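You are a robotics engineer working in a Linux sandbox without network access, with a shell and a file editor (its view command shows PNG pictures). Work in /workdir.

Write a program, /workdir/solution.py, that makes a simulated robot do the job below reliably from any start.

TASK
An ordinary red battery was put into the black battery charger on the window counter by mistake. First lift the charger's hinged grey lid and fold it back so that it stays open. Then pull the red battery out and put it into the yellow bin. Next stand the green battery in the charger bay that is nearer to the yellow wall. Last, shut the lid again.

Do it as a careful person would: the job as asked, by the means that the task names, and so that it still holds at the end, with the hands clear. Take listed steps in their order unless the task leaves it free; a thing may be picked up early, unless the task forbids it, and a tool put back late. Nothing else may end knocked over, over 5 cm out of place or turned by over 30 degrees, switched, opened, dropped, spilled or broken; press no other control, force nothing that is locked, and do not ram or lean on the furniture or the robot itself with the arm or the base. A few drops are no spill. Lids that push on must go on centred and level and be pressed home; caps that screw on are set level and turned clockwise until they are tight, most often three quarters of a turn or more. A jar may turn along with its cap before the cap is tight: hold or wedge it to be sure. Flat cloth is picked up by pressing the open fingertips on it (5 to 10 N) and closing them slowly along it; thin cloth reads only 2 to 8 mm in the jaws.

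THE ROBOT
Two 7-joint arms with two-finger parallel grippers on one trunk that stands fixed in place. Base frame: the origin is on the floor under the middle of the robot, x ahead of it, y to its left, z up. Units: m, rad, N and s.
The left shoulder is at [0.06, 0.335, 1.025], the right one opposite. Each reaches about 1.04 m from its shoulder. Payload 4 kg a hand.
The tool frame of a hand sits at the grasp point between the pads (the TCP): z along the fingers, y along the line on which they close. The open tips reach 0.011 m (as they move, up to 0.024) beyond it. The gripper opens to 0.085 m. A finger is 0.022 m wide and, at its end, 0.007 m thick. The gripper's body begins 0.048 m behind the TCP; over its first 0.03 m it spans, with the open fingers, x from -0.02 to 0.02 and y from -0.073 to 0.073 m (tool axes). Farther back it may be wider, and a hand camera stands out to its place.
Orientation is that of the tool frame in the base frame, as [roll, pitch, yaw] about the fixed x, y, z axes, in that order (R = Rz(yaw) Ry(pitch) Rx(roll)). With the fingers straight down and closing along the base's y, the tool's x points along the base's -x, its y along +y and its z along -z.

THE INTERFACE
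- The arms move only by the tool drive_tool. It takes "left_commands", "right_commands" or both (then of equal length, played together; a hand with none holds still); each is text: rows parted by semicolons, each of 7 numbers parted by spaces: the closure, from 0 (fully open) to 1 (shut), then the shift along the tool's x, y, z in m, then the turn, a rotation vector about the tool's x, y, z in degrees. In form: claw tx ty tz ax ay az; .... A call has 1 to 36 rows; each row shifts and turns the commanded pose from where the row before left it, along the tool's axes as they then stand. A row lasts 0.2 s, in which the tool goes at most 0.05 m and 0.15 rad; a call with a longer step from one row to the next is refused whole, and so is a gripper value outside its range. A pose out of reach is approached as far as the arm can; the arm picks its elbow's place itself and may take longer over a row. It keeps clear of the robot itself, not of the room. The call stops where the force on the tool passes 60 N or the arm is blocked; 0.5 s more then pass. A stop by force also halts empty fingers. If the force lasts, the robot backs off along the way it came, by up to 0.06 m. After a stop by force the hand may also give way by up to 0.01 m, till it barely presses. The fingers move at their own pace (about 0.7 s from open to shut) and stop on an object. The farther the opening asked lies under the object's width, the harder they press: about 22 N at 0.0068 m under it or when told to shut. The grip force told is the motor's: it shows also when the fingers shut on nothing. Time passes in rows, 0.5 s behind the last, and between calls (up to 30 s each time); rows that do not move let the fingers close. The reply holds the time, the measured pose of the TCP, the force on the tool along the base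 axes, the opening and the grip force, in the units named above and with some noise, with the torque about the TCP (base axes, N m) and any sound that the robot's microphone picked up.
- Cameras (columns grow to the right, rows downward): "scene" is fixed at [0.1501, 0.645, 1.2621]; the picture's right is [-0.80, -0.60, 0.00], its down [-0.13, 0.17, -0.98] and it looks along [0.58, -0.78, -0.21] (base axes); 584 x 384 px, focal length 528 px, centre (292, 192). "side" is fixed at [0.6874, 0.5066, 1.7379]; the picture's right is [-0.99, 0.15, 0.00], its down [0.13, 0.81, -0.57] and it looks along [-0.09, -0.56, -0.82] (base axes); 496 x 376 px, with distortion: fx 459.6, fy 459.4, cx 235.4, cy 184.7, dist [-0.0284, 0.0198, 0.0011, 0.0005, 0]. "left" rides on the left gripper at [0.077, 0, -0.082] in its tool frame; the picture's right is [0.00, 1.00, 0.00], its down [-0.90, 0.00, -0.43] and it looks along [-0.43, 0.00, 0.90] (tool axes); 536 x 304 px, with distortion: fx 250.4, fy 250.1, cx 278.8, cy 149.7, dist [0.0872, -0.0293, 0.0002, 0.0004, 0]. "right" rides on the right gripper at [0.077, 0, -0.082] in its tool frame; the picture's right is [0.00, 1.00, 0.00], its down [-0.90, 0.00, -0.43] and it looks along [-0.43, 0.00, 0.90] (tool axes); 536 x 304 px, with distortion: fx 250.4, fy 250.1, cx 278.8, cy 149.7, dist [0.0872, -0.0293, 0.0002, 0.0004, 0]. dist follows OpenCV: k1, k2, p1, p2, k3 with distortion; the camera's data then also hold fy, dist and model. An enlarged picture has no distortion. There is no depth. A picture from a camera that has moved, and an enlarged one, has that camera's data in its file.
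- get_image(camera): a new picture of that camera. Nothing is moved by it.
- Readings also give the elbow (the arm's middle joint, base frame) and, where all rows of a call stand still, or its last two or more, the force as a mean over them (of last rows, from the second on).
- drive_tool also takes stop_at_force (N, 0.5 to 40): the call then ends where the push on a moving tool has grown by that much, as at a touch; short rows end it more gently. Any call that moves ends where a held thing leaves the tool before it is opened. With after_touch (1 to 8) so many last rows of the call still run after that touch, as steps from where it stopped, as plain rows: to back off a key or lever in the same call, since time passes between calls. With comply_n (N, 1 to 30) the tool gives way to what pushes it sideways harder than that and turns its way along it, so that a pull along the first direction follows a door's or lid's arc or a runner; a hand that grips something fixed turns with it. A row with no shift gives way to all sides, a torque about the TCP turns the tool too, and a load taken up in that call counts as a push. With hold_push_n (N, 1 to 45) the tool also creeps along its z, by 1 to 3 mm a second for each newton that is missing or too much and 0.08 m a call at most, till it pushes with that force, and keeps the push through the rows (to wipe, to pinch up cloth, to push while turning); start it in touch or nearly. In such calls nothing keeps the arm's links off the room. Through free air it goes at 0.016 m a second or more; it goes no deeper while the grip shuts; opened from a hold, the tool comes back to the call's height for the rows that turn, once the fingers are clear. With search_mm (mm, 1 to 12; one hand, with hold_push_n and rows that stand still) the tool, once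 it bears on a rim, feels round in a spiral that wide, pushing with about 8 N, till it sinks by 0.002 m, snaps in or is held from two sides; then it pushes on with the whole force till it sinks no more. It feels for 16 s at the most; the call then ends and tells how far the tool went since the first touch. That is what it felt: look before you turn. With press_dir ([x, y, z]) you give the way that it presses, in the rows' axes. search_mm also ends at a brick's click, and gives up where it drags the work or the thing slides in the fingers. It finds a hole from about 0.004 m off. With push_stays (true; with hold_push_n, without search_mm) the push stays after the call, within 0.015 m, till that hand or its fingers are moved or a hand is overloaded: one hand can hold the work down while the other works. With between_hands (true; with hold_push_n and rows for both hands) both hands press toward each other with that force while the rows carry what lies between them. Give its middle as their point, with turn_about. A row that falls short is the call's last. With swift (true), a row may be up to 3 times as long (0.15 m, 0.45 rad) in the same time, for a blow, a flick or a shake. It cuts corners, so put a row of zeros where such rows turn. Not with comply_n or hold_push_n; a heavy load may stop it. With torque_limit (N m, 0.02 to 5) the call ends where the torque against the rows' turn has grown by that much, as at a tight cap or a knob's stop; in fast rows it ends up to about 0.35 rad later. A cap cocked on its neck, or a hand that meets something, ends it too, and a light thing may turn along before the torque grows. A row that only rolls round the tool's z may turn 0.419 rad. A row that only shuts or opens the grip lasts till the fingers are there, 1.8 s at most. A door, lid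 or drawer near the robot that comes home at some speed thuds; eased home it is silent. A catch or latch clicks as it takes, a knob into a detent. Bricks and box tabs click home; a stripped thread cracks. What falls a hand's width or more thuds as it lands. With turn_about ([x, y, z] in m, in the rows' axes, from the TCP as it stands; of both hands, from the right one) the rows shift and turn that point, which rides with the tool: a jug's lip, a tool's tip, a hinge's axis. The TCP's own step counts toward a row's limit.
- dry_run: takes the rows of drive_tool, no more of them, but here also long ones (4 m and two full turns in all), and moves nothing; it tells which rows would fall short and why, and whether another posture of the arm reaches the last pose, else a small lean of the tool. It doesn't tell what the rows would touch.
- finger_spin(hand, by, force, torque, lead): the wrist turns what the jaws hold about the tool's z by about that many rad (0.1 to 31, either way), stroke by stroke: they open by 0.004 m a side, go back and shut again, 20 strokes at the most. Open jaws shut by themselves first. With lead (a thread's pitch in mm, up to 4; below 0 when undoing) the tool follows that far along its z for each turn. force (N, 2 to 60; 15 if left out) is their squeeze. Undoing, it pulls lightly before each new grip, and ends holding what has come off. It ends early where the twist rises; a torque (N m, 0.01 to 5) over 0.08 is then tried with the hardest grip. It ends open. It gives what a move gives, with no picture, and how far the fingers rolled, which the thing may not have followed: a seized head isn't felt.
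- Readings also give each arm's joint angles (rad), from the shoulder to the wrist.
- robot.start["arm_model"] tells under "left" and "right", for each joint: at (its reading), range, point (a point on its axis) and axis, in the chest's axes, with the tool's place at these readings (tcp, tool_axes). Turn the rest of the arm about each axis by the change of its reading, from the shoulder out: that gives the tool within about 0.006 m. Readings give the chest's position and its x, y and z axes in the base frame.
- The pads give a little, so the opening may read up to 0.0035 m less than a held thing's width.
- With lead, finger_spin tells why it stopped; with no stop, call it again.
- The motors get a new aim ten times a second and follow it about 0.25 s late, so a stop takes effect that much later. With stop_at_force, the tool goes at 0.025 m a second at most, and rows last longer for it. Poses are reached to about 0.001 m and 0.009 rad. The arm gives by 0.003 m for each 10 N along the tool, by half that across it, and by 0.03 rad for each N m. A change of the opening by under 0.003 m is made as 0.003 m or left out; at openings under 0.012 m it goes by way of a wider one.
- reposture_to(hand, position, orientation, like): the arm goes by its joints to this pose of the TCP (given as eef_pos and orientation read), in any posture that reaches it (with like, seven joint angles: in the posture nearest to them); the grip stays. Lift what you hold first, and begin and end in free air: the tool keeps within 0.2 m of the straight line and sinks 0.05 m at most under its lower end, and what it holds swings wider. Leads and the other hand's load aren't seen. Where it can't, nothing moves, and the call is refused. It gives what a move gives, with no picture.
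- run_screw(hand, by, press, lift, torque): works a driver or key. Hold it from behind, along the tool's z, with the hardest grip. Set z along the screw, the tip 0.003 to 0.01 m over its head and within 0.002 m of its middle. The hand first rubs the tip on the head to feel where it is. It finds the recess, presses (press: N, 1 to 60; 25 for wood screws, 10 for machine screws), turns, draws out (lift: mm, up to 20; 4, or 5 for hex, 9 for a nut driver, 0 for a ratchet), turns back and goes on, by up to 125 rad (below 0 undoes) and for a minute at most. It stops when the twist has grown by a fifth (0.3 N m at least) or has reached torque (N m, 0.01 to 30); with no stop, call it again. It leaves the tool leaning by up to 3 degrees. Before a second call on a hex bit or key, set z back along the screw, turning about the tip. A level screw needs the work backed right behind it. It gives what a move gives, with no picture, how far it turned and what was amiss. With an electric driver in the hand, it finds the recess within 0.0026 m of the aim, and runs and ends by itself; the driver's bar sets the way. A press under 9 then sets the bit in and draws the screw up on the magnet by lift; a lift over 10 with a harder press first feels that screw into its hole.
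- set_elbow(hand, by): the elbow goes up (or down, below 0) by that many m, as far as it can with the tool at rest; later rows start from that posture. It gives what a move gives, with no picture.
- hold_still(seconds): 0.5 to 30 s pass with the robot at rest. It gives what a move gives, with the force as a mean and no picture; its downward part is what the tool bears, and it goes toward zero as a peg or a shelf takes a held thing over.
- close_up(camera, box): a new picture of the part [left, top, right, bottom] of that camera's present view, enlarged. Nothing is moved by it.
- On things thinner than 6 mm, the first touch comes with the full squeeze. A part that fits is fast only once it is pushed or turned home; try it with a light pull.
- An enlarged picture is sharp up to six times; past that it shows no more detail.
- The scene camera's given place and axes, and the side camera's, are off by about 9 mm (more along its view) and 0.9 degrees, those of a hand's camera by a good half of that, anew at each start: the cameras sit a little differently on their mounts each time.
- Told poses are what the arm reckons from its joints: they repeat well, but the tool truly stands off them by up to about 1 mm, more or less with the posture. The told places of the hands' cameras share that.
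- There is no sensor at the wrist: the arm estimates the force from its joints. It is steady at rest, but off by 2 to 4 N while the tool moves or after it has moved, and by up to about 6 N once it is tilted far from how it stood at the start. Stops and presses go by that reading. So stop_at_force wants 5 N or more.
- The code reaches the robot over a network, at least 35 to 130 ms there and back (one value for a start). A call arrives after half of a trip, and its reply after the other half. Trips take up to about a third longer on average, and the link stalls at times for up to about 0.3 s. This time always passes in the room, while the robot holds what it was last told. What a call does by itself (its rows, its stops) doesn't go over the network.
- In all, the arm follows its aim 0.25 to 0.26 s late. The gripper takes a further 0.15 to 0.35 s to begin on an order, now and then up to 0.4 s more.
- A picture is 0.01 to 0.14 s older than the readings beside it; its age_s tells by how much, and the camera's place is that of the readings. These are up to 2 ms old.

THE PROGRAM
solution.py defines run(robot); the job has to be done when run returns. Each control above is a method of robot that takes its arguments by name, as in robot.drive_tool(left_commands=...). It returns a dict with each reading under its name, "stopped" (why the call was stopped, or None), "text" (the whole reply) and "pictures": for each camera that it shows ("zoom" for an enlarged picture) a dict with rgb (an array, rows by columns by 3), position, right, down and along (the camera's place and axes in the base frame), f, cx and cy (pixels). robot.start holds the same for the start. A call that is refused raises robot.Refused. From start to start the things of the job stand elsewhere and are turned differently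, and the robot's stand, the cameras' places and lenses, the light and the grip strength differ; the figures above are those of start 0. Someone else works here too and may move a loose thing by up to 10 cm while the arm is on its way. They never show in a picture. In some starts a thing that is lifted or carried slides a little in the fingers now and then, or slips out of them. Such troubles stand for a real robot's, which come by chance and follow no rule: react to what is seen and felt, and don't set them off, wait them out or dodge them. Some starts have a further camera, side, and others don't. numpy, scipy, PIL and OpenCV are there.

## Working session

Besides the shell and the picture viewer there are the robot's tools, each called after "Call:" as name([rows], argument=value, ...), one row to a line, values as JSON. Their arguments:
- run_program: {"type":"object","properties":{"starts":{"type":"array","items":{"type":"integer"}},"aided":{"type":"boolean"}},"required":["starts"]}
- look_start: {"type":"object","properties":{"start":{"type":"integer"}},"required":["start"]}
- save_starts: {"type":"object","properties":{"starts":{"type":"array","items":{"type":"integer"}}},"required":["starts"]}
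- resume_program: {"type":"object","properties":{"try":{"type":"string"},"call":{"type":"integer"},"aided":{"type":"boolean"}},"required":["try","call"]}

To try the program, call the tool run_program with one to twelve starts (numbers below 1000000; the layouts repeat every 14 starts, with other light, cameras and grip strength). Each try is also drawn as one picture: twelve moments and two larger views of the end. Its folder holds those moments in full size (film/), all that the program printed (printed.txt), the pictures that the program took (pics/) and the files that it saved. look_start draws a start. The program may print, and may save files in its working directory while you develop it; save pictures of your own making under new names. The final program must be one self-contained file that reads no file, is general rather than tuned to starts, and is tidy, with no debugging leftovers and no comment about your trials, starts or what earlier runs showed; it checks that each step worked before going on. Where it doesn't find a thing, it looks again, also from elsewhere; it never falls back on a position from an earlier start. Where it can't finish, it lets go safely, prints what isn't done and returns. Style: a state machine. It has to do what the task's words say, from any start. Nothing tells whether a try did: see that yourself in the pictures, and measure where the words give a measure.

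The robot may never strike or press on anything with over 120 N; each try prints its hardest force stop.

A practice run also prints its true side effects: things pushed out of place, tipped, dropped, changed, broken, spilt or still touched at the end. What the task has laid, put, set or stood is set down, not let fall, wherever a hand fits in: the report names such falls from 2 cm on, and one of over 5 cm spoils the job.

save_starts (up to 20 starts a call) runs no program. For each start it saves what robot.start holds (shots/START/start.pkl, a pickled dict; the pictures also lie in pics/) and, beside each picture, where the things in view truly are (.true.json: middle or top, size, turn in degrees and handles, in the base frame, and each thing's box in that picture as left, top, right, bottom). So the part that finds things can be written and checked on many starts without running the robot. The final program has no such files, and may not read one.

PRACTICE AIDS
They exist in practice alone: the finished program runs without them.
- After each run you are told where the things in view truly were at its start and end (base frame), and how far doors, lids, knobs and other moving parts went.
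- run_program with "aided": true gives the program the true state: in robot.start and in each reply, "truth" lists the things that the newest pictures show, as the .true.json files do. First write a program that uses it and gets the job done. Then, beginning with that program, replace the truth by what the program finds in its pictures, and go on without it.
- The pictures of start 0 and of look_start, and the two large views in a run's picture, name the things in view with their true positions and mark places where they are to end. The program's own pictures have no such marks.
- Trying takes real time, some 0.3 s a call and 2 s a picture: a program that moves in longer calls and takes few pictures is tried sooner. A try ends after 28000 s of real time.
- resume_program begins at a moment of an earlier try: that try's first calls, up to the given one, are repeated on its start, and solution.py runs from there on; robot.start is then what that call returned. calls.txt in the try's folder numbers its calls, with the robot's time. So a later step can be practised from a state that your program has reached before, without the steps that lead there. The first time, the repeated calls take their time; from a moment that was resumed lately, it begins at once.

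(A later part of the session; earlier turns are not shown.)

```bash
cd /workdir && cat src/g_job.py | head -420
```

```text
# ---------------------------------------------------------------- the job

WORK_AREA = ((0.45, 1.05), (-0.45, 0.6))
LEFT_HOME = Pose(np.array([0.46, 0.32, 1.22]), aim(50))
RIGHT_HOME = Pose(np.array([0.36, -0.4, 1.22]), aim(20, 100))
RELEASE_OPENING = 0.045
NUDGES = 0.0013 * np.array([(0, 0, 0), (0, 0, 0), (1, 0, 0), (-1, 0, 0), (0, 1, 0), (0, -1, 0)])
DETOUR = 10.0       # the cost of a hold that means setting the battery aside and taking it again
MOST_VISITS = 12

State = Enum("State", "GET_READY SURVEY OPEN_LID TAKE_RED BIN_RED TAKE_GREEN STAND_GREEN SHUT_LID "
                      "DRAG_OUT SET_ASIDE RECOVER GIVE_UP END")


class Job:
    """Each state is a method that does one step, checks it and names the next state; trouble leads to RECOVER."""

    def __init__(self, robot):
        self.robot = robot
        self.left, self.right = Arm(robot, "left", LEFT_HOME), Arm(robot, "right", RIGHT_HOME)
        self.visits, self.failed = Counter(), None
        self.level, self.clutter = COUNTER_HEIGHT, np.zeros((0, 3))
        self.charger = self.bin = self.wall_side = self.back_wall = self.decoys = None
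        self.views, self.spots = [], {}
        self.held = None    # the colour of the battery in the left hand
        self.stuck = None   # a battery that lies where the hand cannot get at it
        self.ready = self.red_in_bin = self.green_in_bay = False

    def run(self):
        state = State.GET_READY
        while state is not State.END:
            self.visits[state] += 1
            if self.visits[state] > MOST_VISITS:
                state = State.GIVE_UP
            try:
                state = getattr(self, state.name.lower())()
            except (Trouble, self.robot.Refused) as trouble:
                print(f"{state.name}: {trouble}")
                self.failed, state = state, State.END if state is State.GIVE_UP else State.RECOVER

    def due(self):
        """The first step that is still to be done."""
        if self.held:
            return State.BIN_RED if self.held == "red" else State.STAND_GREEN
        if self.green_in_bay:
            return State.SHUT_LID
        if not self.charger.is_open:
            return State.OPEN_LID
        return State.TAKE_GREEN if self.red_in_bin else State.TAKE_RED

    # The states

    def get_ready(self):
        self.right.go_home(self.room())
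        self.right.calibrate()
        self.left.unwind(self.room(), LEFT_HOME.axes)
        self.left.calibrate()
        self.ready = True
        return State.SURVEY

    def survey(self):
        """Look over the counter from rows of places, other ones each time; once there is a map, also from farther out."""
        offset = np.array([-0.02, 0.035, 0.02]) * (0, 1, -1)[(self.visits[State.SURVEY] - 1) % 3]
        ys = np.linspace(0.38, -0.12, 6)
        rows = [(0.47, 1.22, 50, ys), (0.58, 1.22, 42, ys[::-1])] + [(0.72, 1.17, 35, ys)] * bool(self.views)
        poses = [self.left.drawn_in(Pose(np.array([x, y, z]) + offset, aim(tilt, 45 * (y - 0.335))))
                 for x, z, tilt, row in rows for y in row]
        poses = [pose for pose in poses if self.room().is_open(pose.world(self.left.body))]
        if not self.held:
            self.left.grip(FULL_OPENING)
        views = []
        for pose in poses:
            self.left.travel(self.room(), [[pose]])
            views.append(self.left.look())

        charger = find_charger(views, self.level, WORK_AREA, 0.01)
        check(charger, "the charger is not to be seen")
        if abs(charger.place[2] - self.level) > 0.006:
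            self.level = charger.place[2]
        self.charger = charger._replace(place=np.array([*charger.place[:2], self.level]))
        tub = find_bin(views, self.level, WORK_AREA)
        check(tub, "the yellow bin is not to be seen")
        self.bin = tub
        self.wall_side = self.wall_side or find_wall_side(views, self.charger, self.bin)
        check(self.wall_side, "the yellow wall is not to be seen")
        self.back_wall = find_back_wall(views, self.charger)

        reds = colour_spots(views, "red", self.level, WORK_AREA, 12)
        if self.decoys is None:
            self.decoys = [spot for spot in reds if distance(spot, self.charger.place) > 0.1]
        self.spots = {"red": [spot for spot in reds if all(distance(spot, decoy) > 0.03 for decoy in self.decoys)],
                      "green": colour_spots(views, "green", self.level, WORK_AREA, 3)}
        self.views = views
        self.map_clutter(self.charger, self.bin)
        return self.due()

    def open_lid(self):
        self.left.grip(0)
        self.watch_charger()
        if not self.charger.is_open:
            axes = self.approach_lid(lifting_path, 65, 0)
            self.recheck_charger(self.left.look())
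            path = lifting_path(self.charger, axes)
            try:
                self.left.follow(path[:1])
                self.left.follow(path[1:2], stop_at_force=10)
                self.left.drive(path[2:-1], stop_at_force=20)
            finally:
                self.left.drive([self.left.pose.shifted(-0.05 * axes[:, 2])])
            self.watch_charger()
            check(self.charger.is_open, "the lid does not stay open")
        return self.due()

    def take_red(self):
        battery = self.look_into_bays("red")
        if battery is None and self.look_into_bin():
            return self.due()
        battery = battery or self.search("red")
        holds = HIGH_HOLDS if self.charger.bay_of(battery) else HIGH_HOLDS + OTHER_HOLDS
        return self.take("red", battery, self.left.grasps(self.room_round(battery), battery, holds))

    def bin_red(self):
        poses, above = self.poses_in_bin(), (BIN_HEIGHT + 0.03) * Z
        goal = poses[self.left.travel(self.room(), [[pose.shifted(above), pose] for pose in poses])]
        if self.watch_bin() > 0.008:
            return State.BIN_RED
        self.touch_down(goal)
        self.let_go()
        check(self.look_into_bin(), "the red battery does not show in the bin")
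        return self.due()

    def take_green(self):
        battery = self.look_into_bays("green") or self.search("green")
        if self.charger.bay_of(battery) == self.wall_side:
            self.green_in_bay = True
            return self.due()
        room, rests = self.room_round(battery), self.handy_rests()
        holds = HIGH_HOLDS + [(cost + DETOUR, hold) for cost, hold in OTHER_HOLDS]
        grasps = (grasp for grasp in self.left.grasps(room, battery, holds)
                  if self.seatings(grasp.hold) or self.settings(room, rests, grasp.hold))
        return self.take("green", battery, list(itertools.islice(grasps, 4)))

    def drag_out(self):
        """Press the shut fingertips on the battery that is stuck and drag it to where it can be taken."""
        room, battery = self.room_round(self.stuck), self.stuck
        strokes = self.left.drags(room, battery, self.ways_out(room, battery))
        self.left.grip(0)
        paths = [[start.shifted(HOVER), start, end] for start, end in strokes]
        start, end = strokes[self.left.travel(self.room(extra=[battery.points()]), paths)]
        self.touch_down(start.shifted(self.drift_of(battery)))
        pressed = self.left.pose.shifted(-0.0015 * Z)
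        check(pressed.place[2] > start.place[2] - 0.007, "the fingertips missed the battery")
        self.left.drive([pressed])
        self.left.drive([pressed.shifted(end.place - start.place)], step=0.005, stop_at_force=15)
        self.left.drive([self.left.pose.shifted(HOVER)], step=0.005)
        return State.SURVEY

    def set_aside(self):
        """Put the battery down where it can be taken again in a better hold."""
        room = self.room()
        poses = self.settings(room, self.handy_rests(), self.left.load)
        goal = poses[self.left.travel(room, [[pose.shifted(HOVER), pose] for pose in poses])]
        self.touch_down(goal)
        self.let_go()
        return State.SURVEY

    def stand_green(self):
        if not self.seatings(self.left.load):
            return State.SET_ASIDE
        self.watch_charger()
        check(self.charger.is_open, "the lid is not open")
        seat, grasps = self.charger.seat(self.wall_side), self.seatings(self.left.load)
        room, above = self.room(), (BAY_DEPTH + 0.01) * Z
        self.right.travel(room, [[Pose(seat.foot + [-0.1, -0.24, height], aim(70, 65))] for height in (0.17, 0.2)])
        self.left.travel(room, [[grasp.pose.shifted(above), grasp.pose] for grasp in grasps])
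        for nudge in NUDGES:
            goal = self.line_up(above, nudge)
            if goal is None:
                self.right.go_home(room)
                return State.SET_ASIDE
            self.left.follow([goal.shifted(above)], step=0.01)
            self.left.drive([goal.shifted(-0.0035 * Z)], step=0.0012, stop_at_force=TOUCH)
            if self.left.pose.place[2] < goal.place[2] + 0.005:
                break
            self.left.follow([goal.shifted(above)], step=0.008)
        else:
            raise Trouble("the green battery does not go into the bay")
        self.let_go()
        self.right.go_home(room)
        self.green_in_bay = self.charger.bay_of(self.look_into_bays("green")) == self.wall_side
        check(self.green_in_bay, "the green battery does not show in its bay")
        return self.due()

    def shut_lid(self):
        self.left.grip(0)
        self.watch_charger()
        if self.charger.is_shut:
            self.left.go_home(self.room())
            print("Done: the red battery is in the bin, the green one in the charger, and the lid is shut.")
            return State.END
        path = shutting_path(self.charger, self.approach_lid(shutting_path, 62, -12))
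        self.left.follow(path[1:-1], stop_at_force=20)
        self.left.drive(path[-1:], step=0.001, stop_at_force=TOUCH)
        self.left.follow([self.left.pose.shifted(0.02 * Z)])
        self.charger = self.charger._replace(lid=0.0)
        return State.SHUT_LID

    def recover(self):
        """Get both hands into the open; a survey then tells how things stand."""
        if self.left.has_lost_load:
            self.left.load = self.held = None
        self.right.go_home(self.room())
        if self.held and self.failed is not State.SET_ASIDE:
            return State.SET_ASIDE
        self.left.unwind(self.room(), LEFT_HOME.axes)
        return State.SURVEY if self.ready else State.GET_READY

    def give_up(self):
        steps = {"put the red battery into the bin": self.red_in_bin, "stand the green battery in its bay": self.green_in_bay,
                 "shut the lid": False}
        print("Not done: " + "; ".join(step for step, done in steps.items() if not done) + ".")
        if self.held and not self.left.has_lost_load:
            self.set_aside()
        self.left.load = self.held = None
        self.right.go_home(self.room())
        self.left.go_home(self.room())
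        return State.END

    # What stands where

    def room(self, bay_height=LENGTH, extra=()):
        """The map with all that is known; bay_height is how high the bays are taken to be filled, None for no charger."""
        solids = list(extra) + (self.bin.walls() if self.bin else [])
        if self.charger and bay_height is not None:
            solids += self.charger.solids(bay_height)
        return Room(self.level, self.clutter, solids)

    def map_clutter(self, *known):
        """Map what the survey's pictures show, leaving out the things whose shapes and places are known."""
        for view in self.views:
            view.hide([thing.points() for thing in known])
        wall = grid(self.back_wall + np.arange(0, 0.1, 0.01), np.arange(-0.9, 0.9, 0.01), [self.level + 0.5])
        self.clutter = np.vstack([point_cloud(self.views, self.level), wall])

    def room_round(self, battery):
        """The map without a battery that is to be taken."""
        if self.charger.bay_of(battery):
            return self.room(0)
        self.map_clutter(battery)
        return self.room(BAY_DEPTH)

    def watch_charger(self, tilt=55):
        """Go and see exactly where the charger and its lid stand; return the picture."""
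        room, middle = self.room(), self.charger.place + 0.075 * Z
        self.left.travel(room, [[pose] for pose in self.left.viewpoints(room, middle, tilt, 0, clear_from=0.15)])
        view = self.left.look(np.vstack([self.charger._replace(lid=lid).points() for lid in (0, LID_OPEN)]))
        place = np.array([*self.charger.place[:2], self.level])
        found = track_charger([view], [place], [self.charger.yaw], np.linspace(0, LID_OPEN, 9), (0.012, 0.012))
        check(found, "the charger is not where it was")
        self.charger = found
        return view

    def recheck_charger(self, view):
        found, support = fit_charger([view], self.charger._replace(place=np.array([*self.charger.place[:2], self.level])))
        check(support > 0.55 and distance(found.place, self.charger.place) < 0.008, "the charger is not where it was")
        self.charger = found

    def drift_of(self, battery):
        """Make sure that a battery is still about where it was; tell how far off it is, on the level."""
        found = refind_battery(self.left.look(battery.centre + box(*[(-0.03, 0.03)] * 3)), battery)
        check(found, "the battery is not where it was")
        return (found.centre - battery.centre) * [1, 1, 0]

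    def watch_bin(self):
        """See where the bin stands; tell how far that is from where it was thought to be."""
        area = [(middle - 0.13, middle + 0.13) for middle in self.bin.place[:2]]
        before, found = self.bin, find_bin([self.left.look()], self.level, area)
        check(found, "the bin is not where it was")
        self.bin = found
        return distance(before.place, found.place) + 0.1 * abs(np.sin(np.radians(before.yaw - found.yaw)))

    def look_into_bays(self, colour):
        """The battery of this colour if it stands in one of the bays, else None."""
        self.watch_charger()
        check(self.charger.is_open, "the lid is not open")
        view = self.left.look(np.vstack([self.charger.seat(side).points() for side in (-1, 1)]))
        found = (find_seated([view], colour, self.charger, side) for side in (self.wall_side, -self.wall_side))
        return next(filter(None, found), None)

    def look_into_bin(self):
        """Whether the red battery shows in the bin, from straight above or, as an upright one does, at a slant."""
        room, floor = self.room(), self.bin.place + 0.02 * Z
        self.left.grip(FULL_OPENING)
        for tilt, heading in ((20, -30), (45, -60), (45, 20)):
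            self.left.travel(room, [[pose] for pose in self.left.viewpoints(room, floor, tilt, heading, 0.33, 0.15)])
            self.red_in_bin = shows_inside(self.left.look(self.bin.points()), "red", self.bin)
            if self.red_in_bin:
                break
        return self.red_in_bin

    def search(self, colour):
        """Look closely from three sides at the places where the survey saw the colour, till one holds the battery."""
        room = self.room()
        for spot in self.spots[colour][:4]:
            views = []
            for heading in (40, 0, -40):
                poses = [pose for pose in self.left.viewpoints(room, spot, 50, heading) if
                         all(distance(pose.world(self.left.camera.place), view.origin) > 0.07 for view in views)]
                if poses:
                    self.left.travel(room, [[pose] for pose in poses])
                    views.append(self.left.look(spot + box(*[(-0.035, 0.035)] * 3)))
            battery = find_battery(views, colour, spot, self.level)
            if battery:
                return battery
        raise Trouble(f"the {colour} battery is not to be seen")

    # Handling

    def approach_lid(self, make_path, tilt, heading):
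        """Go to the start of the best path for working the lid; return the tool's axes for it."""
        room, body, choices = self.room(None), self.left.body, []
        for lean, swing in itertools.product((0, 4, -4), (0, -12, 12, -24, 24)):
            path = make_path(self.charger, aim(tilt + lean, self.charger.yaw + heading + swing))
            cost = max(room.risk(pose.world(body)) for pose in path) + abs(lean) / 10 + abs(swing) / 30
            if not any(map(self.left.overreach, path)):
                choices.append((cost, path))
        paths = [path for _, path in by_cost(choices)]
        return paths[self.left.travel(self.room(), paths)][0].axes

    def take(self, colour, battery, grasps):
        """Take a battery with the best of the grasps, or have it dragged out if none is clear; name the next state."""
        is_clear = grasps and grasps[0].cost < Room.GRAZING
        if not is_clear and not self.charger.bay_of(battery) and not (grasps and self.failed is State.DRAG_OUT):
            self.stuck = battery
            return State.DRAG_OUT
        check(grasps, f"the hand cannot get at the {colour} battery")
        opening = opening_for(grasps[0].hold)
        grasps = [grasp for grasp in grasps if opening_for(grasp.hold) == opening]
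        self.left.grip(opening)
        paths = [[grasp.pose.shifted(HOVER), grasp.pose] for grasp in grasps]
        _, hold, goal = grasps[self.left.travel(self.room(extra=[battery.points()]), paths)]
        goal = goal.shifted(self.drift_of(battery))
        self.left.follow([goal.shifted(HOVER)])
        self.left.creep(goal)
        self.drift_of(hold.out_of(goal))
        self.left.grip(0)
        if abs(self.left.opening - (2 * RADIUS if opening == OPEN_ACROSS else LENGTH)) > 0.005:
            self.left.grip(opening)
            raise Trouble(f"the fingers did not close on the {colour} battery")
        self.left.load, self.held = hold, colour
        self.left.follow([goal.shifted(HOVER)], step=0.008)
        return self.due()

    def ways_out(self, room, battery):
        """For each direction, the cheapest free move along the counter that brings a battery to a clear grasp."""
        moves = []
        for swing in np.arange(0, 360, 22.5):
            way, options = turn(Z, heading_of(battery.axis) + swing) @ X, []
            for length in np.arange(0.03, 0.16, 0.015):
                moved = Battery(battery.centre + length * way, battery.axis)
                core = moved.section(*((along, 0) for along in (-0.022, 0, 0.022)))
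                if room.gap(core) < 0.008 or moved.centre[0] < self.bin.place[0]:
                    break
                options += [(grasp.cost + 60 * length + 3 * abs(np.sin(np.radians(swing))), length * way)
                            for grasp in self.left.grasps(room, moved, HIGH_HOLDS + OTHER_HOLDS)[:1] if grasp.cost < room.GRAZING]
            moves += by_cost(options)[:1]
        return moves

    def poses_in_bin(self):
        """The safe tool poses at which the held battery touches the bin's floor, the best first."""
        room, load, choices = self.room(), self.left.load.points(), []
        hand = hand_points(max(RELEASE_OPENING, round(self.left.opening + 0.02, 2)))
        for tilt, heading in itertools.product(range(5, 46, 10), range(-90, 61, 15)):
            axes = aim(tilt, heading)
            lowest = (load @ axes[2]).min()
            if (hand @ axes[2]).min() < lowest + 0.003:
                continue
            for spot in grid((-0.02, 0, 0.02), np.linspace(-0.05, 0.05, 5), [BIN_FLOOR]):
                pose = Pose(self.bin.pose.world(spot) - axes @ self.left.load.centre * [1, 1, 0] - lowest * Z, axes)
                if not self.left.overreach(pose.shifted((BIN_HEIGHT + 0.03) * Z)):
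                    choices.append((room.risk(pose.world(np.vstack([hand, load]))) + 3 * np.linalg.norm(spot)
                                    + turn_between(axes, aim(30, -30)) / 90, pose))
        return [pose for _, pose in by_cost(choices)]

    def seatings(self, hold):
        """The safe grasps that have a battery in this hold while it stands in its bay, the best first."""
        grasps = self.left.grasps(self.room(0), self.charger.seat(self.wall_side), [(0, hold)], -10)
        return [grasp for grasp in grasps if 25 < angle_between(grasp.pose.axes[:, 2], -Z) < 70]

    def handy_rests(self):
        """Poses on free parts of the counter from which a battery can be taken for the bay, each with its cost."""
        room, (x, y, _) = self.room(), self.charger.place
        places = grid(np.arange(self.bin.place[0] + 0.03, x, 0.01), y + np.arange(-0.25, 0.25, 0.01), [self.level])
        places = np.array([place for place in places if not self.bin.holds(place)])
        return [(grasp.cost, rest) for place in room.free_places(places, 4) for rest in resting_poses(place)
                for grasp in self.left.grasps(room, rest, HIGH_HOLDS)[:1]]

    def settings(self, room, rests, hold):
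        """The safe tool poses that bring a battery in this hold to one of the rests, the best first."""
        choices = [(cost + grasp.cost, grasp.pose) for cost, rest in rests
                   for grasp in self.left.grasps(room, rest, [(0, hold)])[:1]]
        return [pose for cost, pose in by_cost(choices) if cost < room.GRAZING]

    def touch_down(self, goal):
        """Lower the hand till it or its load touches, which is to be near the goal."""
        self.left.creep(goal.shifted(0.012 * Z))
        self.left.drive([goal.shifted(-0.008 * Z)], step=0.0015, stop_at_force=TOUCH)
        check(self.left.pose.place[2] < goal.place[2] + 0.011, "the hand met something too early")

    def let_go(self):
        self.left.load = self.held = None
        self.left.grip(max(RELEASE_OPENING, self.left.opening + 0.02))
        self.left.follow([self.left.pose.shifted(HOVER)], step=0.01)

    def measure_hold(self):
        """See with both cameras how the battery lies in the fingers and where the charger stands."""
        tool, left = self.left.pose, self.left
        self.recheck_charger(left.look())
```

```bash
cd /workdir && sed -n 420,460p src/g_job.py; cat src/d_find.py
```

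```text
        self.recheck_charger(left.look())
        around = left.load.out_of(tool).centre + box(*[(-0.032, 0.032)] * 3)
        front = left.look(around, [tool.world(part) for part in finger_parts(left.opening)])
        side = self.right.look(around, [])
        check(align_on_finger(side, tool, left.opening), "the right camera does not show the left hand's finger")
        hold = find_held(front, side, tool, left.load, self.held)
        check(hold, "the battery does not show clearly in the fingers")
        left.load = hold

    def line_up(self, above, nudge):
        """Bring the battery upright over its bay; return the tool's pose for seating it, None if the hold won't do."""
        for _ in range(4):
            self.measure_hold()
            tool, seat = self.left.pose, self.charger.seat(self.wall_side)
            axis = tool.axes @ self.left.load.axis
            axes = Rotation.align_vectors([Z], [axis])[0].as_matrix() @ tool.axes
            goal = Pose(seat.centre + nudge - axes @ self.left.load.centre, axes)
            tips = goal.world(np.vstack(finger_parts(self.left.opening)))[:, 2].min()
            short = max(seat.foot[2] + BAY_DEPTH + 0.002 - tips, 0)
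            if short > 0.008 or not 20 < angle_between(axes[:, 2], -Z) < 75 or self.left.overreach(goal.shifted(above)):
                return None
            if distance(tool.place, goal.place + above) < 0.004 and angle_between(axis, Z) < 2:
                break
            self.left.follow([goal.shifted(above)], step=0.01)
        return goal.shifted(short * Z)


def run(robot):
    Job(robot).run()


# ---------------------------------------------------------------- finding things

def ramp(values, low, high):
    return np.clip((values - low) / (high - low), 0, 1).astype(np.float32)


def shades(view):
    """Hue in degrees, saturation and brightness, against the white of the counter."""
    pixels = view.rgb[view.free > 0]
    grey = pixels[np.ptp(pixels, axis=1) < 0.3 * pixels.max(1)]
    grey = grey if len(grey) > 0.1 * len(pixels) else pixels
    bright = grey[grey.mean(1) >= np.percentile(grey.mean(1), 70)]
    white = np.maximum(np.median(bright, axis=0), 1)
    white = np.maximum(white, 0.8 * white.max())
    return cv2.split(cv2.cvtColor((view.rgb / white).astype(np.float32), cv2.COLOR_RGB2HSV))


def likeness(view, colour):
    """How much each pixel has the colour, from 0 to 1."""
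    hue, saturation, brightness = shades(view)
    if colour == "dark":
        return ramp(brightness, 0.7, 0.45) * ramp(saturation * brightness, 0.2, 0.12)
    middle, width, pale, full = {"yellow": (44, 19, 0.45, 0.6), "green": (100, 38, 0.15, 0.35),
                                 "red": (0, 17, 0.35, 0.55)}[colour]
    return (ramp(np.abs(wrap(hue - middle)), width + 4, width - 4) * ramp(saturation, pale, full)
            * ramp(saturation * brightness, 0.05, 0.1))


def score_places(views, images, places, inside, outside):
    """For each place of a thing, how well points that move with it fall on and off what the images mark."""
    score = np.zeros(len(places))
    for view, image in zip(views, images):
        signed = (2 * image - 1) * view.free
        for points, sign in ((inside, 1), (outside, -1)):
            score += sign * sample(signed, view.project(places[:, None] + points)).mean(1)
    return score


def find_mount(view, tool, opening):
    """How a hand camera sits off its told place, from the pads in its picture; None if they aren't clear."""
    tip, inner = tip_reach(opening), opening / 2
    along = np.linspace(tip - 0.035, tip - 0.013, 5)
    light = np.vstack([grid([0.0116], inner + np.array([0.0021, 0.005]), along),
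                       grid([0.0116], inner + np.linspace(0.0021, 0.005, 5), [tip - 0.036])])
    dark = np.vstack([grid([0.0116], inner + np.array([0.0, 0.0072]), along),
                      grid([0.0116], inner + np.linspace(0.0021, 0.005, 5), [tip - 0.0385])])
    light, dark = (tool.world(np.vstack([points, points * [1, -1, 1]])) for points in (light, dark))
    across = np.arange(-0.012, 0.0121, 0.0006)
    shifts = grid(across, across, np.arange(-0.02, 0.0201, 0.002))
    grey = np.sqrt(np.minimum(view.rgb.mean(2), 160) / 160)
    best = shifts[score_places([view], [grey], -shifts @ view.axes.T, light, dark).argmax()]
    told = Pose(*view.told)

    def model(values):
        true = Pose(told.world(values[:3]), told.axes @ Rotation.from_rotvec(values[3:6]).as_matrix())
        return [Piece(told.world(true.local(tool.world(face)))) for face in pad_faces(opening + values[6])]

    fit = fit_outline([view], model, [0] * 6 + [0.0003], [0.005, 0.005, 0.007] + [0.006] * 3 + [0.0004],
                      (0.0015, 0.001, 0.0005, 0.0003, 0.0002), start=[*best, 0, 0, 0, 0.0003])
    return fit.values[:6] if fit.support > 0.7 and fit.count > 60 else None


def fit_charger(views, guess, reaches=(0.006, 0.003, 0.0015, 0.0007, 0.0005), height_doubt=0.001):
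    def charger(values):
        return Charger(values[:3], *values[3:])

    fit = fit_outline(views, lambda values: charger(values).pieces(), [*guess.place, guess.yaw, guess.lid],
                      [0.01, 0.01, height_doubt, 5, 10], reaches)
    return charger(fit.values), fit.support * (fit.count > 40)


def peaks(places, score, count, apart):
    """The best places that lie apart from each other."""
    score, found = score.copy(), []
    while len(found) < count and np.isfinite(score.max()):
        found.append(places[score.argmax()])
        score[np.linalg.norm(places - found[-1], axis=1) < apart] = -np.inf
    return found


def slide_outline(views, pieces, shifts, gap):
    """For each shift of the pieces, how clearly the brightness steps across their outlines."""
    score, count = np.zeros(len(shifts)), 20
    for view in views:
        marks = outline(view, pieces, 8.0)
        if len(marks):
            corners, share = np.vstack([piece.points for piece in pieces]), marks[:, 2:3]
            points = corners[marks[:, 0].astype(int)] * (1 - share) + corners[marks[:, 1].astype(int)] * share
            pixels = view.project(shifts[:, None] + points)
            across = marks[:, 3:5] * max(gap * view.f / view.depth(points).mean(), 2.0)
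            light = np.log(view.rgb.mean(2) + 20) * view.free
            outer, inner = (sample(light, pixels + sign * across, cv2.INTER_NEAREST) for sign in (1, -1))
            step = np.clip(outer - inner, -1, 1) * (outer * inner > 0)
            score += np.where(marks[:, 5] == 0, np.abs(step), step * marks[:, 5]).sum(1)
            count += len(marks)
    return score / count


def track_charger(views, places, yaws, lids, span, height_doubt=0.001):
    """The charger near one of some places, turns and lid angles, or None."""
    shifts, guesses = grid(*(np.arange(-half, half + 1e-6, 0.004) for half in span), [0.0]), []
    for place, yaw, lid in itertools.product(places, yaws, lids):
        score = slide_outline(views, Charger(place, yaw, lid).pieces(), shifts, 0.003)
        guesses.append((score.max(), Charger(place + shifts[score.argmax()], yaw, lid)))
    guesses.sort(key=lambda guess: -guess[0])
    fits = [fit_charger(views, guess, (0.01, 0.006, 0.004, 0.002, 0.001, 0.0006), height_doubt)
            for _, guess in guesses[:3]]
    found, support = max(fits, key=lambda fit: fit[1])
    return found if support > 0.6 else None


def find_charger(views, level, area, height_doubt=0.001):
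    """The charger within an area (ranges of x and y), or None."""
    places = grid(*(np.arange(low, high, 0.01) for low, high in area), [level])
    base = grid((-0.05, -0.01, 0.04), (-0.055, 0, 0.055), [0.035])
    around = np.vstack([grid([-0.085], (-0.06, -0.02, 0.02, 0.06), [0.0]), grid((-0.05, -0.02), (-0.095, 0.095), [0.02])])
    score = score_places(views, [likeness(view, "dark") for view in views], places, base, around)
    for place in peaks(places, score, 4, 0.1):
        found = track_charger(views, [place], range(-30, 31, 10), np.linspace(0, LID_OPEN, 5), (0.06, 0.024), height_doubt)
        if found:
            return found
    return None


def find_bin(views, level, area):
    """The yellow bin within an area, or None."""
    images = [likeness(view, "yellow") for view in views]
    places = grid(*(np.arange(low, high, 0.01) for low, high in area), [level])
    border = np.array([spot for spot in grid(np.linspace(-1, 1, 4), np.linspace(-1, 1, 5)) if np.abs(spot).max() == 1])
    inside, outside = (np.column_stack([border * (BIN_HALF + margin), np.full(len(border), BIN_HEIGHT)])
                       for margin in (-0.01, 0.014))
    guesses = []
    for yaw in range(-90, 90, 10):
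        score = score_places(views, images, places, inside @ turn(Z, -yaw), outside @ turn(Z, -yaw))
        guesses.append((score.max(), *places[score.argmax(), :2], yaw))

    def box_at(values):
        return Bin(np.array([*values[:2], level]), values[2])

    fits = [fit_outline(views, lambda values: [Piece(box_at(values).points())], guess[1:], [0.02, 0.02, 10],
                        (0.015, 0.008, 0.004, 0.002, 0.001)) for guess in sorted(guesses)[-3:]]
    fit = max(fits, key=lambda fit: fit.support)
    found = box_at(fit.values)
    covered = [view.cover([found.points()]) * view.free for view in views]
    yellow = sum((image * mask).sum() for image, mask in zip(images, covered)) / max(sum(map(np.sum, covered)), 1)
    return found if fit.support > 0.4 and fit.count > 50 and yellow > 0.5 else None


def find_wall_side(views, charger, tub):
    """1 if the yellow wall is to the left of the charger, -1 if to its right, None if it doesn't show."""
    votes = []
    for view in views:
        wall = (likeness(view, "yellow") > 0.5) & (view.free > view.cover([tub.points()], 6))
        spots = charger.pose.local(view.on_level(np.argwhere(wall)[:, ::-1], charger.place[2]))
        votes += list(np.sign(spots[spots[:, 0] > -0.25, 1]))
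    return int(np.sign(sum(votes))) if abs(sum(votes)) > max(2000, len(votes) / 2) else None


def find_back_wall(views, charger):
    """How far ahead the wall behind the charger stands; a line of shadow runs along its foot."""
    xs, ys = charger.place[0] + np.arange(0.06, 0.3, 0.002), np.arange(-0.3, 0.45, 0.01)
    plane = grid(xs, ys, [charger.place[2]]).reshape(len(xs), len(ys), 3)
    light = np.hstack([sample(np.log(view.rgb.mean(2) + 20) * view.free, view.project(plane), cv2.INTER_NEAREST)
                       for view in views])
    line, sides = light[8:-8], np.minimum(light[:-16], light[16:])
    return xs[8 + (np.clip(sides - line, -0.3, 0.3) * (sides * line > 0)).sum(1).argmax()]


def colour_spots(views, colour, level, area, count):
    """Places over the counter at which several pictures agree on the colour, the likeliest first."""
    places = grid(*(np.arange(low, high, 0.006) for low, high in area), level + np.arange(0.015, 0.125, 0.012))
    pixels = [view.project(places) for view in views]
    images = [cv2.GaussianBlur(likeness(view, colour) * view.free, (0, 0), 0.005 * view.f / 0.45) for view in views]
    votes = np.array([sample(image, there[:, None])[:, 0] for image, there in zip(images, pixels)])
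    spots = []
    while len(spots) < count:
        score = votes.sum(0) * (1 - 1.5 * (places[:, 2] - level))
        best = score.argmax()
        if score[best] < 0.35:
            break
        spots.append(places[best])
        for view, vote, there in zip(views, votes, pixels):
            vote[np.linalg.norm(there - there[best], axis=1) < 0.03 * view.f / abs(view.depth(places[best]))] = 0
    return spots


def sleeve_score(views, images, battery, shifts):
    """For each shift, the share of the sleeve's visible area that has the colour, less a toll on that area."""
    normals = rings(np.zeros(3), battery.axis, [(0, 1)] * 4, 12)
    points = rings(battery.centre, battery.axis, [(along, RADIUS) for along in np.linspace(*SLEEVE, 9)[1::2]], 12)
    score = np.zeros(len(shifts))
    for view, image in zip(views, images):
        facing = normals @ unit(view.origin - battery.centre)
        seen = facing > 0.15
        if seen.any():
            score += sample(image, view.project(shifts[:, None] + points[seen])) @ facing[seen] / 15
    return score / len(views)


def fit_battery(views, guess, reaches=(0.003, 0.002, 0.001, 0.0005), doubt=(0.005, 0.005, 0.005, 5, 5),
                hinge=None, parts=slice(None)):
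    """The battery near a guess, and its support.

    The doubts are those of its centre, of its lean about the hinge and of its lean across that.
    """
    hinge = square_to(guess.axis)[0] if hinge is None else hinge

    def battery(values):
        return Battery(values[:3], turn(hinge, values[3]) @ turn(np.cross(guess.axis, hinge), values[4]) @ guess.axis)

    fit = fit_outline(views, lambda values: battery(values).pieces()[parts], [*guess.centre, 0, 0], doubt, reaches)
    return battery(fit.values), fit.support * (fit.count > 15)


def guess_batteries(views, colour, spot, level):
    """Poses that explain the colour round a spot, but for which end is which; the best first.

    A battery on the counter is likelier than one on top of something, and only the former can be placed from one view.
    """
    images = [(likeness(view, colour) - 0.3) * view.free for view in views]
    axes = [Z] + [turn(Z, heading) @ turn(Y, -slope) @ X for slope, headings in
                  ((0, range(0, 180, 15)), (25, range(0, 360, 30)), (55, range(0, 360, 45))) for heading in headings]
    guesses = []
    for axis, raised in itertools.product(axes, (False, True)[:len(views)]):
        battery = Battery(spot - np.mean(SLEEVE) * axis, axis)
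        room_below = battery.points()[:, 2].min() - level
        lowest = battery.centre[2] - room_below
        if not raised:
            battery = Battery(battery.centre - room_below * Z, axis)
        for step, count in ((0.006, 3), (0.002, 2)):
            steps = step * np.arange(-count, count + 1)
            shifts = grid(steps, steps, steps if raised else [0.0])
            score = sleeve_score(views, images, battery, shifts) * (battery.centre[2] + shifts[:, 2] > lowest - 0.001)
            battery = Battery(battery.centre + shifts[score.argmax()], axis)
        guesses.append((score.max() * (0.85 if raised or 0.1 < axis[2] < 0.9 else 1), battery))
    return [battery for _, battery in sorted(guesses, key=lambda guess: -guess[0])]


def at_rest(battery, level):
    """The battery set exactly upright or level, and onto the counter, where it is nearly so."""
    if abs(battery.axis[2]) > 0.985:
        axis, height = Z * np.sign(battery.axis[2]), level + LENGTH / 2
    elif abs(battery.axis[2]) < 0.13:
        axis, height = unit(battery.axis * [1, 1, 0]), level + RADIUS
    else:
        return battery
    return Battery(np.array([*battery.centre[:2], height]) if battery.centre[2] < height + 0.004 else battery.centre, axis)


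def find_battery(views, colour, spot, level):
    """The battery near a spot, from close pictures; None if what is there isn't one."""
    around = spot + box(*[(-0.02, 0.02)] * 3)
    shown = [(likeness(view, colour) * view.cover([around]) * view.free).sum() * (view.depth(spot) / view.f) ** 2
             for view in views]
    views = [view for view, area in zip(views, shown) if area > max(0.3 * max(shown), 5e-5)]
    if not views:
        return None
    doubt = (0.005, 0.005, 0.005, 5, 5) if len(views) > 1 else (0.005, 0.005, 0.0003, 1, 1)
    guesses = guess_batteries(views, colour, spot, level)[:4]
    guesses += [Battery(guess.centre + 2 * np.mean(SLEEVE) * guess.axis, -guess.axis) for guess in guesses]
    fits = [fit_battery(views, guess, (0.004, 0.003, 0.002, 0.001, 0.0006), doubt) for guess in guesses]
    battery, support = max(fits, key=lambda fit: fit[1])
    return at_rest(battery, level) if support > (0.45 if len(views) > 1 else 0.6) else None


def find_seated(views, colour, charger, side):
    """The battery of this colour if it stands upright on the floor of that bay, else None."""
    seated = charger.seat(side)
    band = seated.section((0.003, RADIUS), (0.007, RADIUS))
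    shares = [sample(likeness(view, colour), view.project(band[None])[:, (band - seated.centre)[:, :2]
                     @ unit((view.origin - seated.centre)[:2]) > RADIUS / 3]).mean() for view in views]
    battery, support = fit_battery(views, seated, doubt=(0.002, 0.002, 0.003, 0.5, 0.5), parts=slice(1, 3))
    found = max(shares) > 0.15 and support > 0.5 and distance(battery.centre, seated.centre) < 0.005
    return Battery(np.array([*battery.centre[:2], seated.centre[2]]), Z) if found else None


def refind_battery(view, battery):
    """The battery if one close picture shows it where it was, give or take a little; else None."""
    parts = slice(1, 3) if battery.axis[2] > 0.95 else slice(None)
    found, support = fit_battery([view], battery, doubt=(0.003, 0.003, 0.0005, 0.5, 0.5), parts=parts)
    return found if support > 0.55 and distance(found.centre, battery.centre) < 0.005 else None


def shows_inside(view, colour, tub):
    """Whether a patch of the colour, as large as a good part of a battery, shows through the bin's mouth."""
    mouth = tub.pose.world(box(*((BIN_HALF - 0.004)[:, None] * [-1, 1]), (BIN_HEIGHT, BIN_HEIGHT)))
    patch = spread(np.uint8(likeness(view, colour) > 0.5) * view.cover([mouth]) * view.free, -1)
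    return patch.sum() * (view.depth(tub.place) / view.f) ** 2 > 4e-5


def align_on_finger(view, tool, opening):
    """Correct a view of the other hand by its nearer finger, and hide that; tell whether the finger showed."""
    side, tip = np.sign(tool.local(view.origin)[1]), tip_reach(opening)
    plate, free = tool.world(finger_back(opening, side)), view.free
    view.free = view.cover([tool.world(box((-0.02, 0.02), (0, side * 0.03), (tip - 0.024, tip + 0.015)))])
    shifts = grid(*[np.arange(-0.007, 0.0071, 0.0005)] * 2, [0.0])
    best = shifts[slide_outline([view], [Piece(plate, 1)], shifts @ view.axes.T, 0.0008).argmax()]
    fit = fit_outline([view], lambda shift: [Piece(plate + view.axes @ shift, 1)], [0, 0, 0], [0.004, 0.004, 0.001],
                      (0.001, 0.0007, 0.0005), start=best)
    view.origin, view.free = view.origin - view.axes @ fit.values, free
    view.hide([tool.world(part) for part in finger_parts(opening) if part[0, 1] * side > 0],
              0.0008 * view.f / view.depth(tool.place))
    return fit.support > 0.35


def find_held(front, side, tool, hold, colour):
    """How a battery really lies in the fingers, or None: its lean from the side, its place from both views."""
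    image = (likeness(side, colour) - 0.3) * side.free
    shifts = grid(np.arange(-0.016, 0.0161, 0.001), [0.0], np.arange(-0.016, 0.0161, 0.001)) @ tool.axes.T
    hinge, reaches, guesses = tool.axes[:, 1], (0.002, 0.001, 0.0007, 0.0004), []
    for lean in range(-42, 43, 3):
        battery = Battery(GRIP_POINT + turn(Y, lean) @ (hold.centre - GRIP_POINT), turn(Y, lean) @ hold.axis).out_of(tool)
        score = (sleeve_score([side], [image], battery, shifts)
                 + 0.3 * slide_outline([front], battery.pieces()[2:3], shifts, 0.0008))
        guesses.append((score.max(), Battery(battery.centre + shifts[score.argmax()], battery.axis)))
    guesses.sort(key=lambda guess: -guess[0])
    fits = [fit_battery([front, side], guess, reaches, (0.003, 0.003, 0.003, 5, 0.1), hinge)
            for guess in [hold.out_of(tool)] + [guess for _, guess in guesses[:3]]]
    battery, _ = max(fits, key=lambda fit: fit[1])
    battery, _ = fit_battery([side], battery, reaches, (0.003, 0.003, 0.003, 10, 0.1), hinge)
    battery, support = fit_battery([front, side], battery, reaches, (0.003, 0.003, 0.003, 0.1, 0.1), hinge)
    return battery.into(tool) if support > 0.45 else None
```

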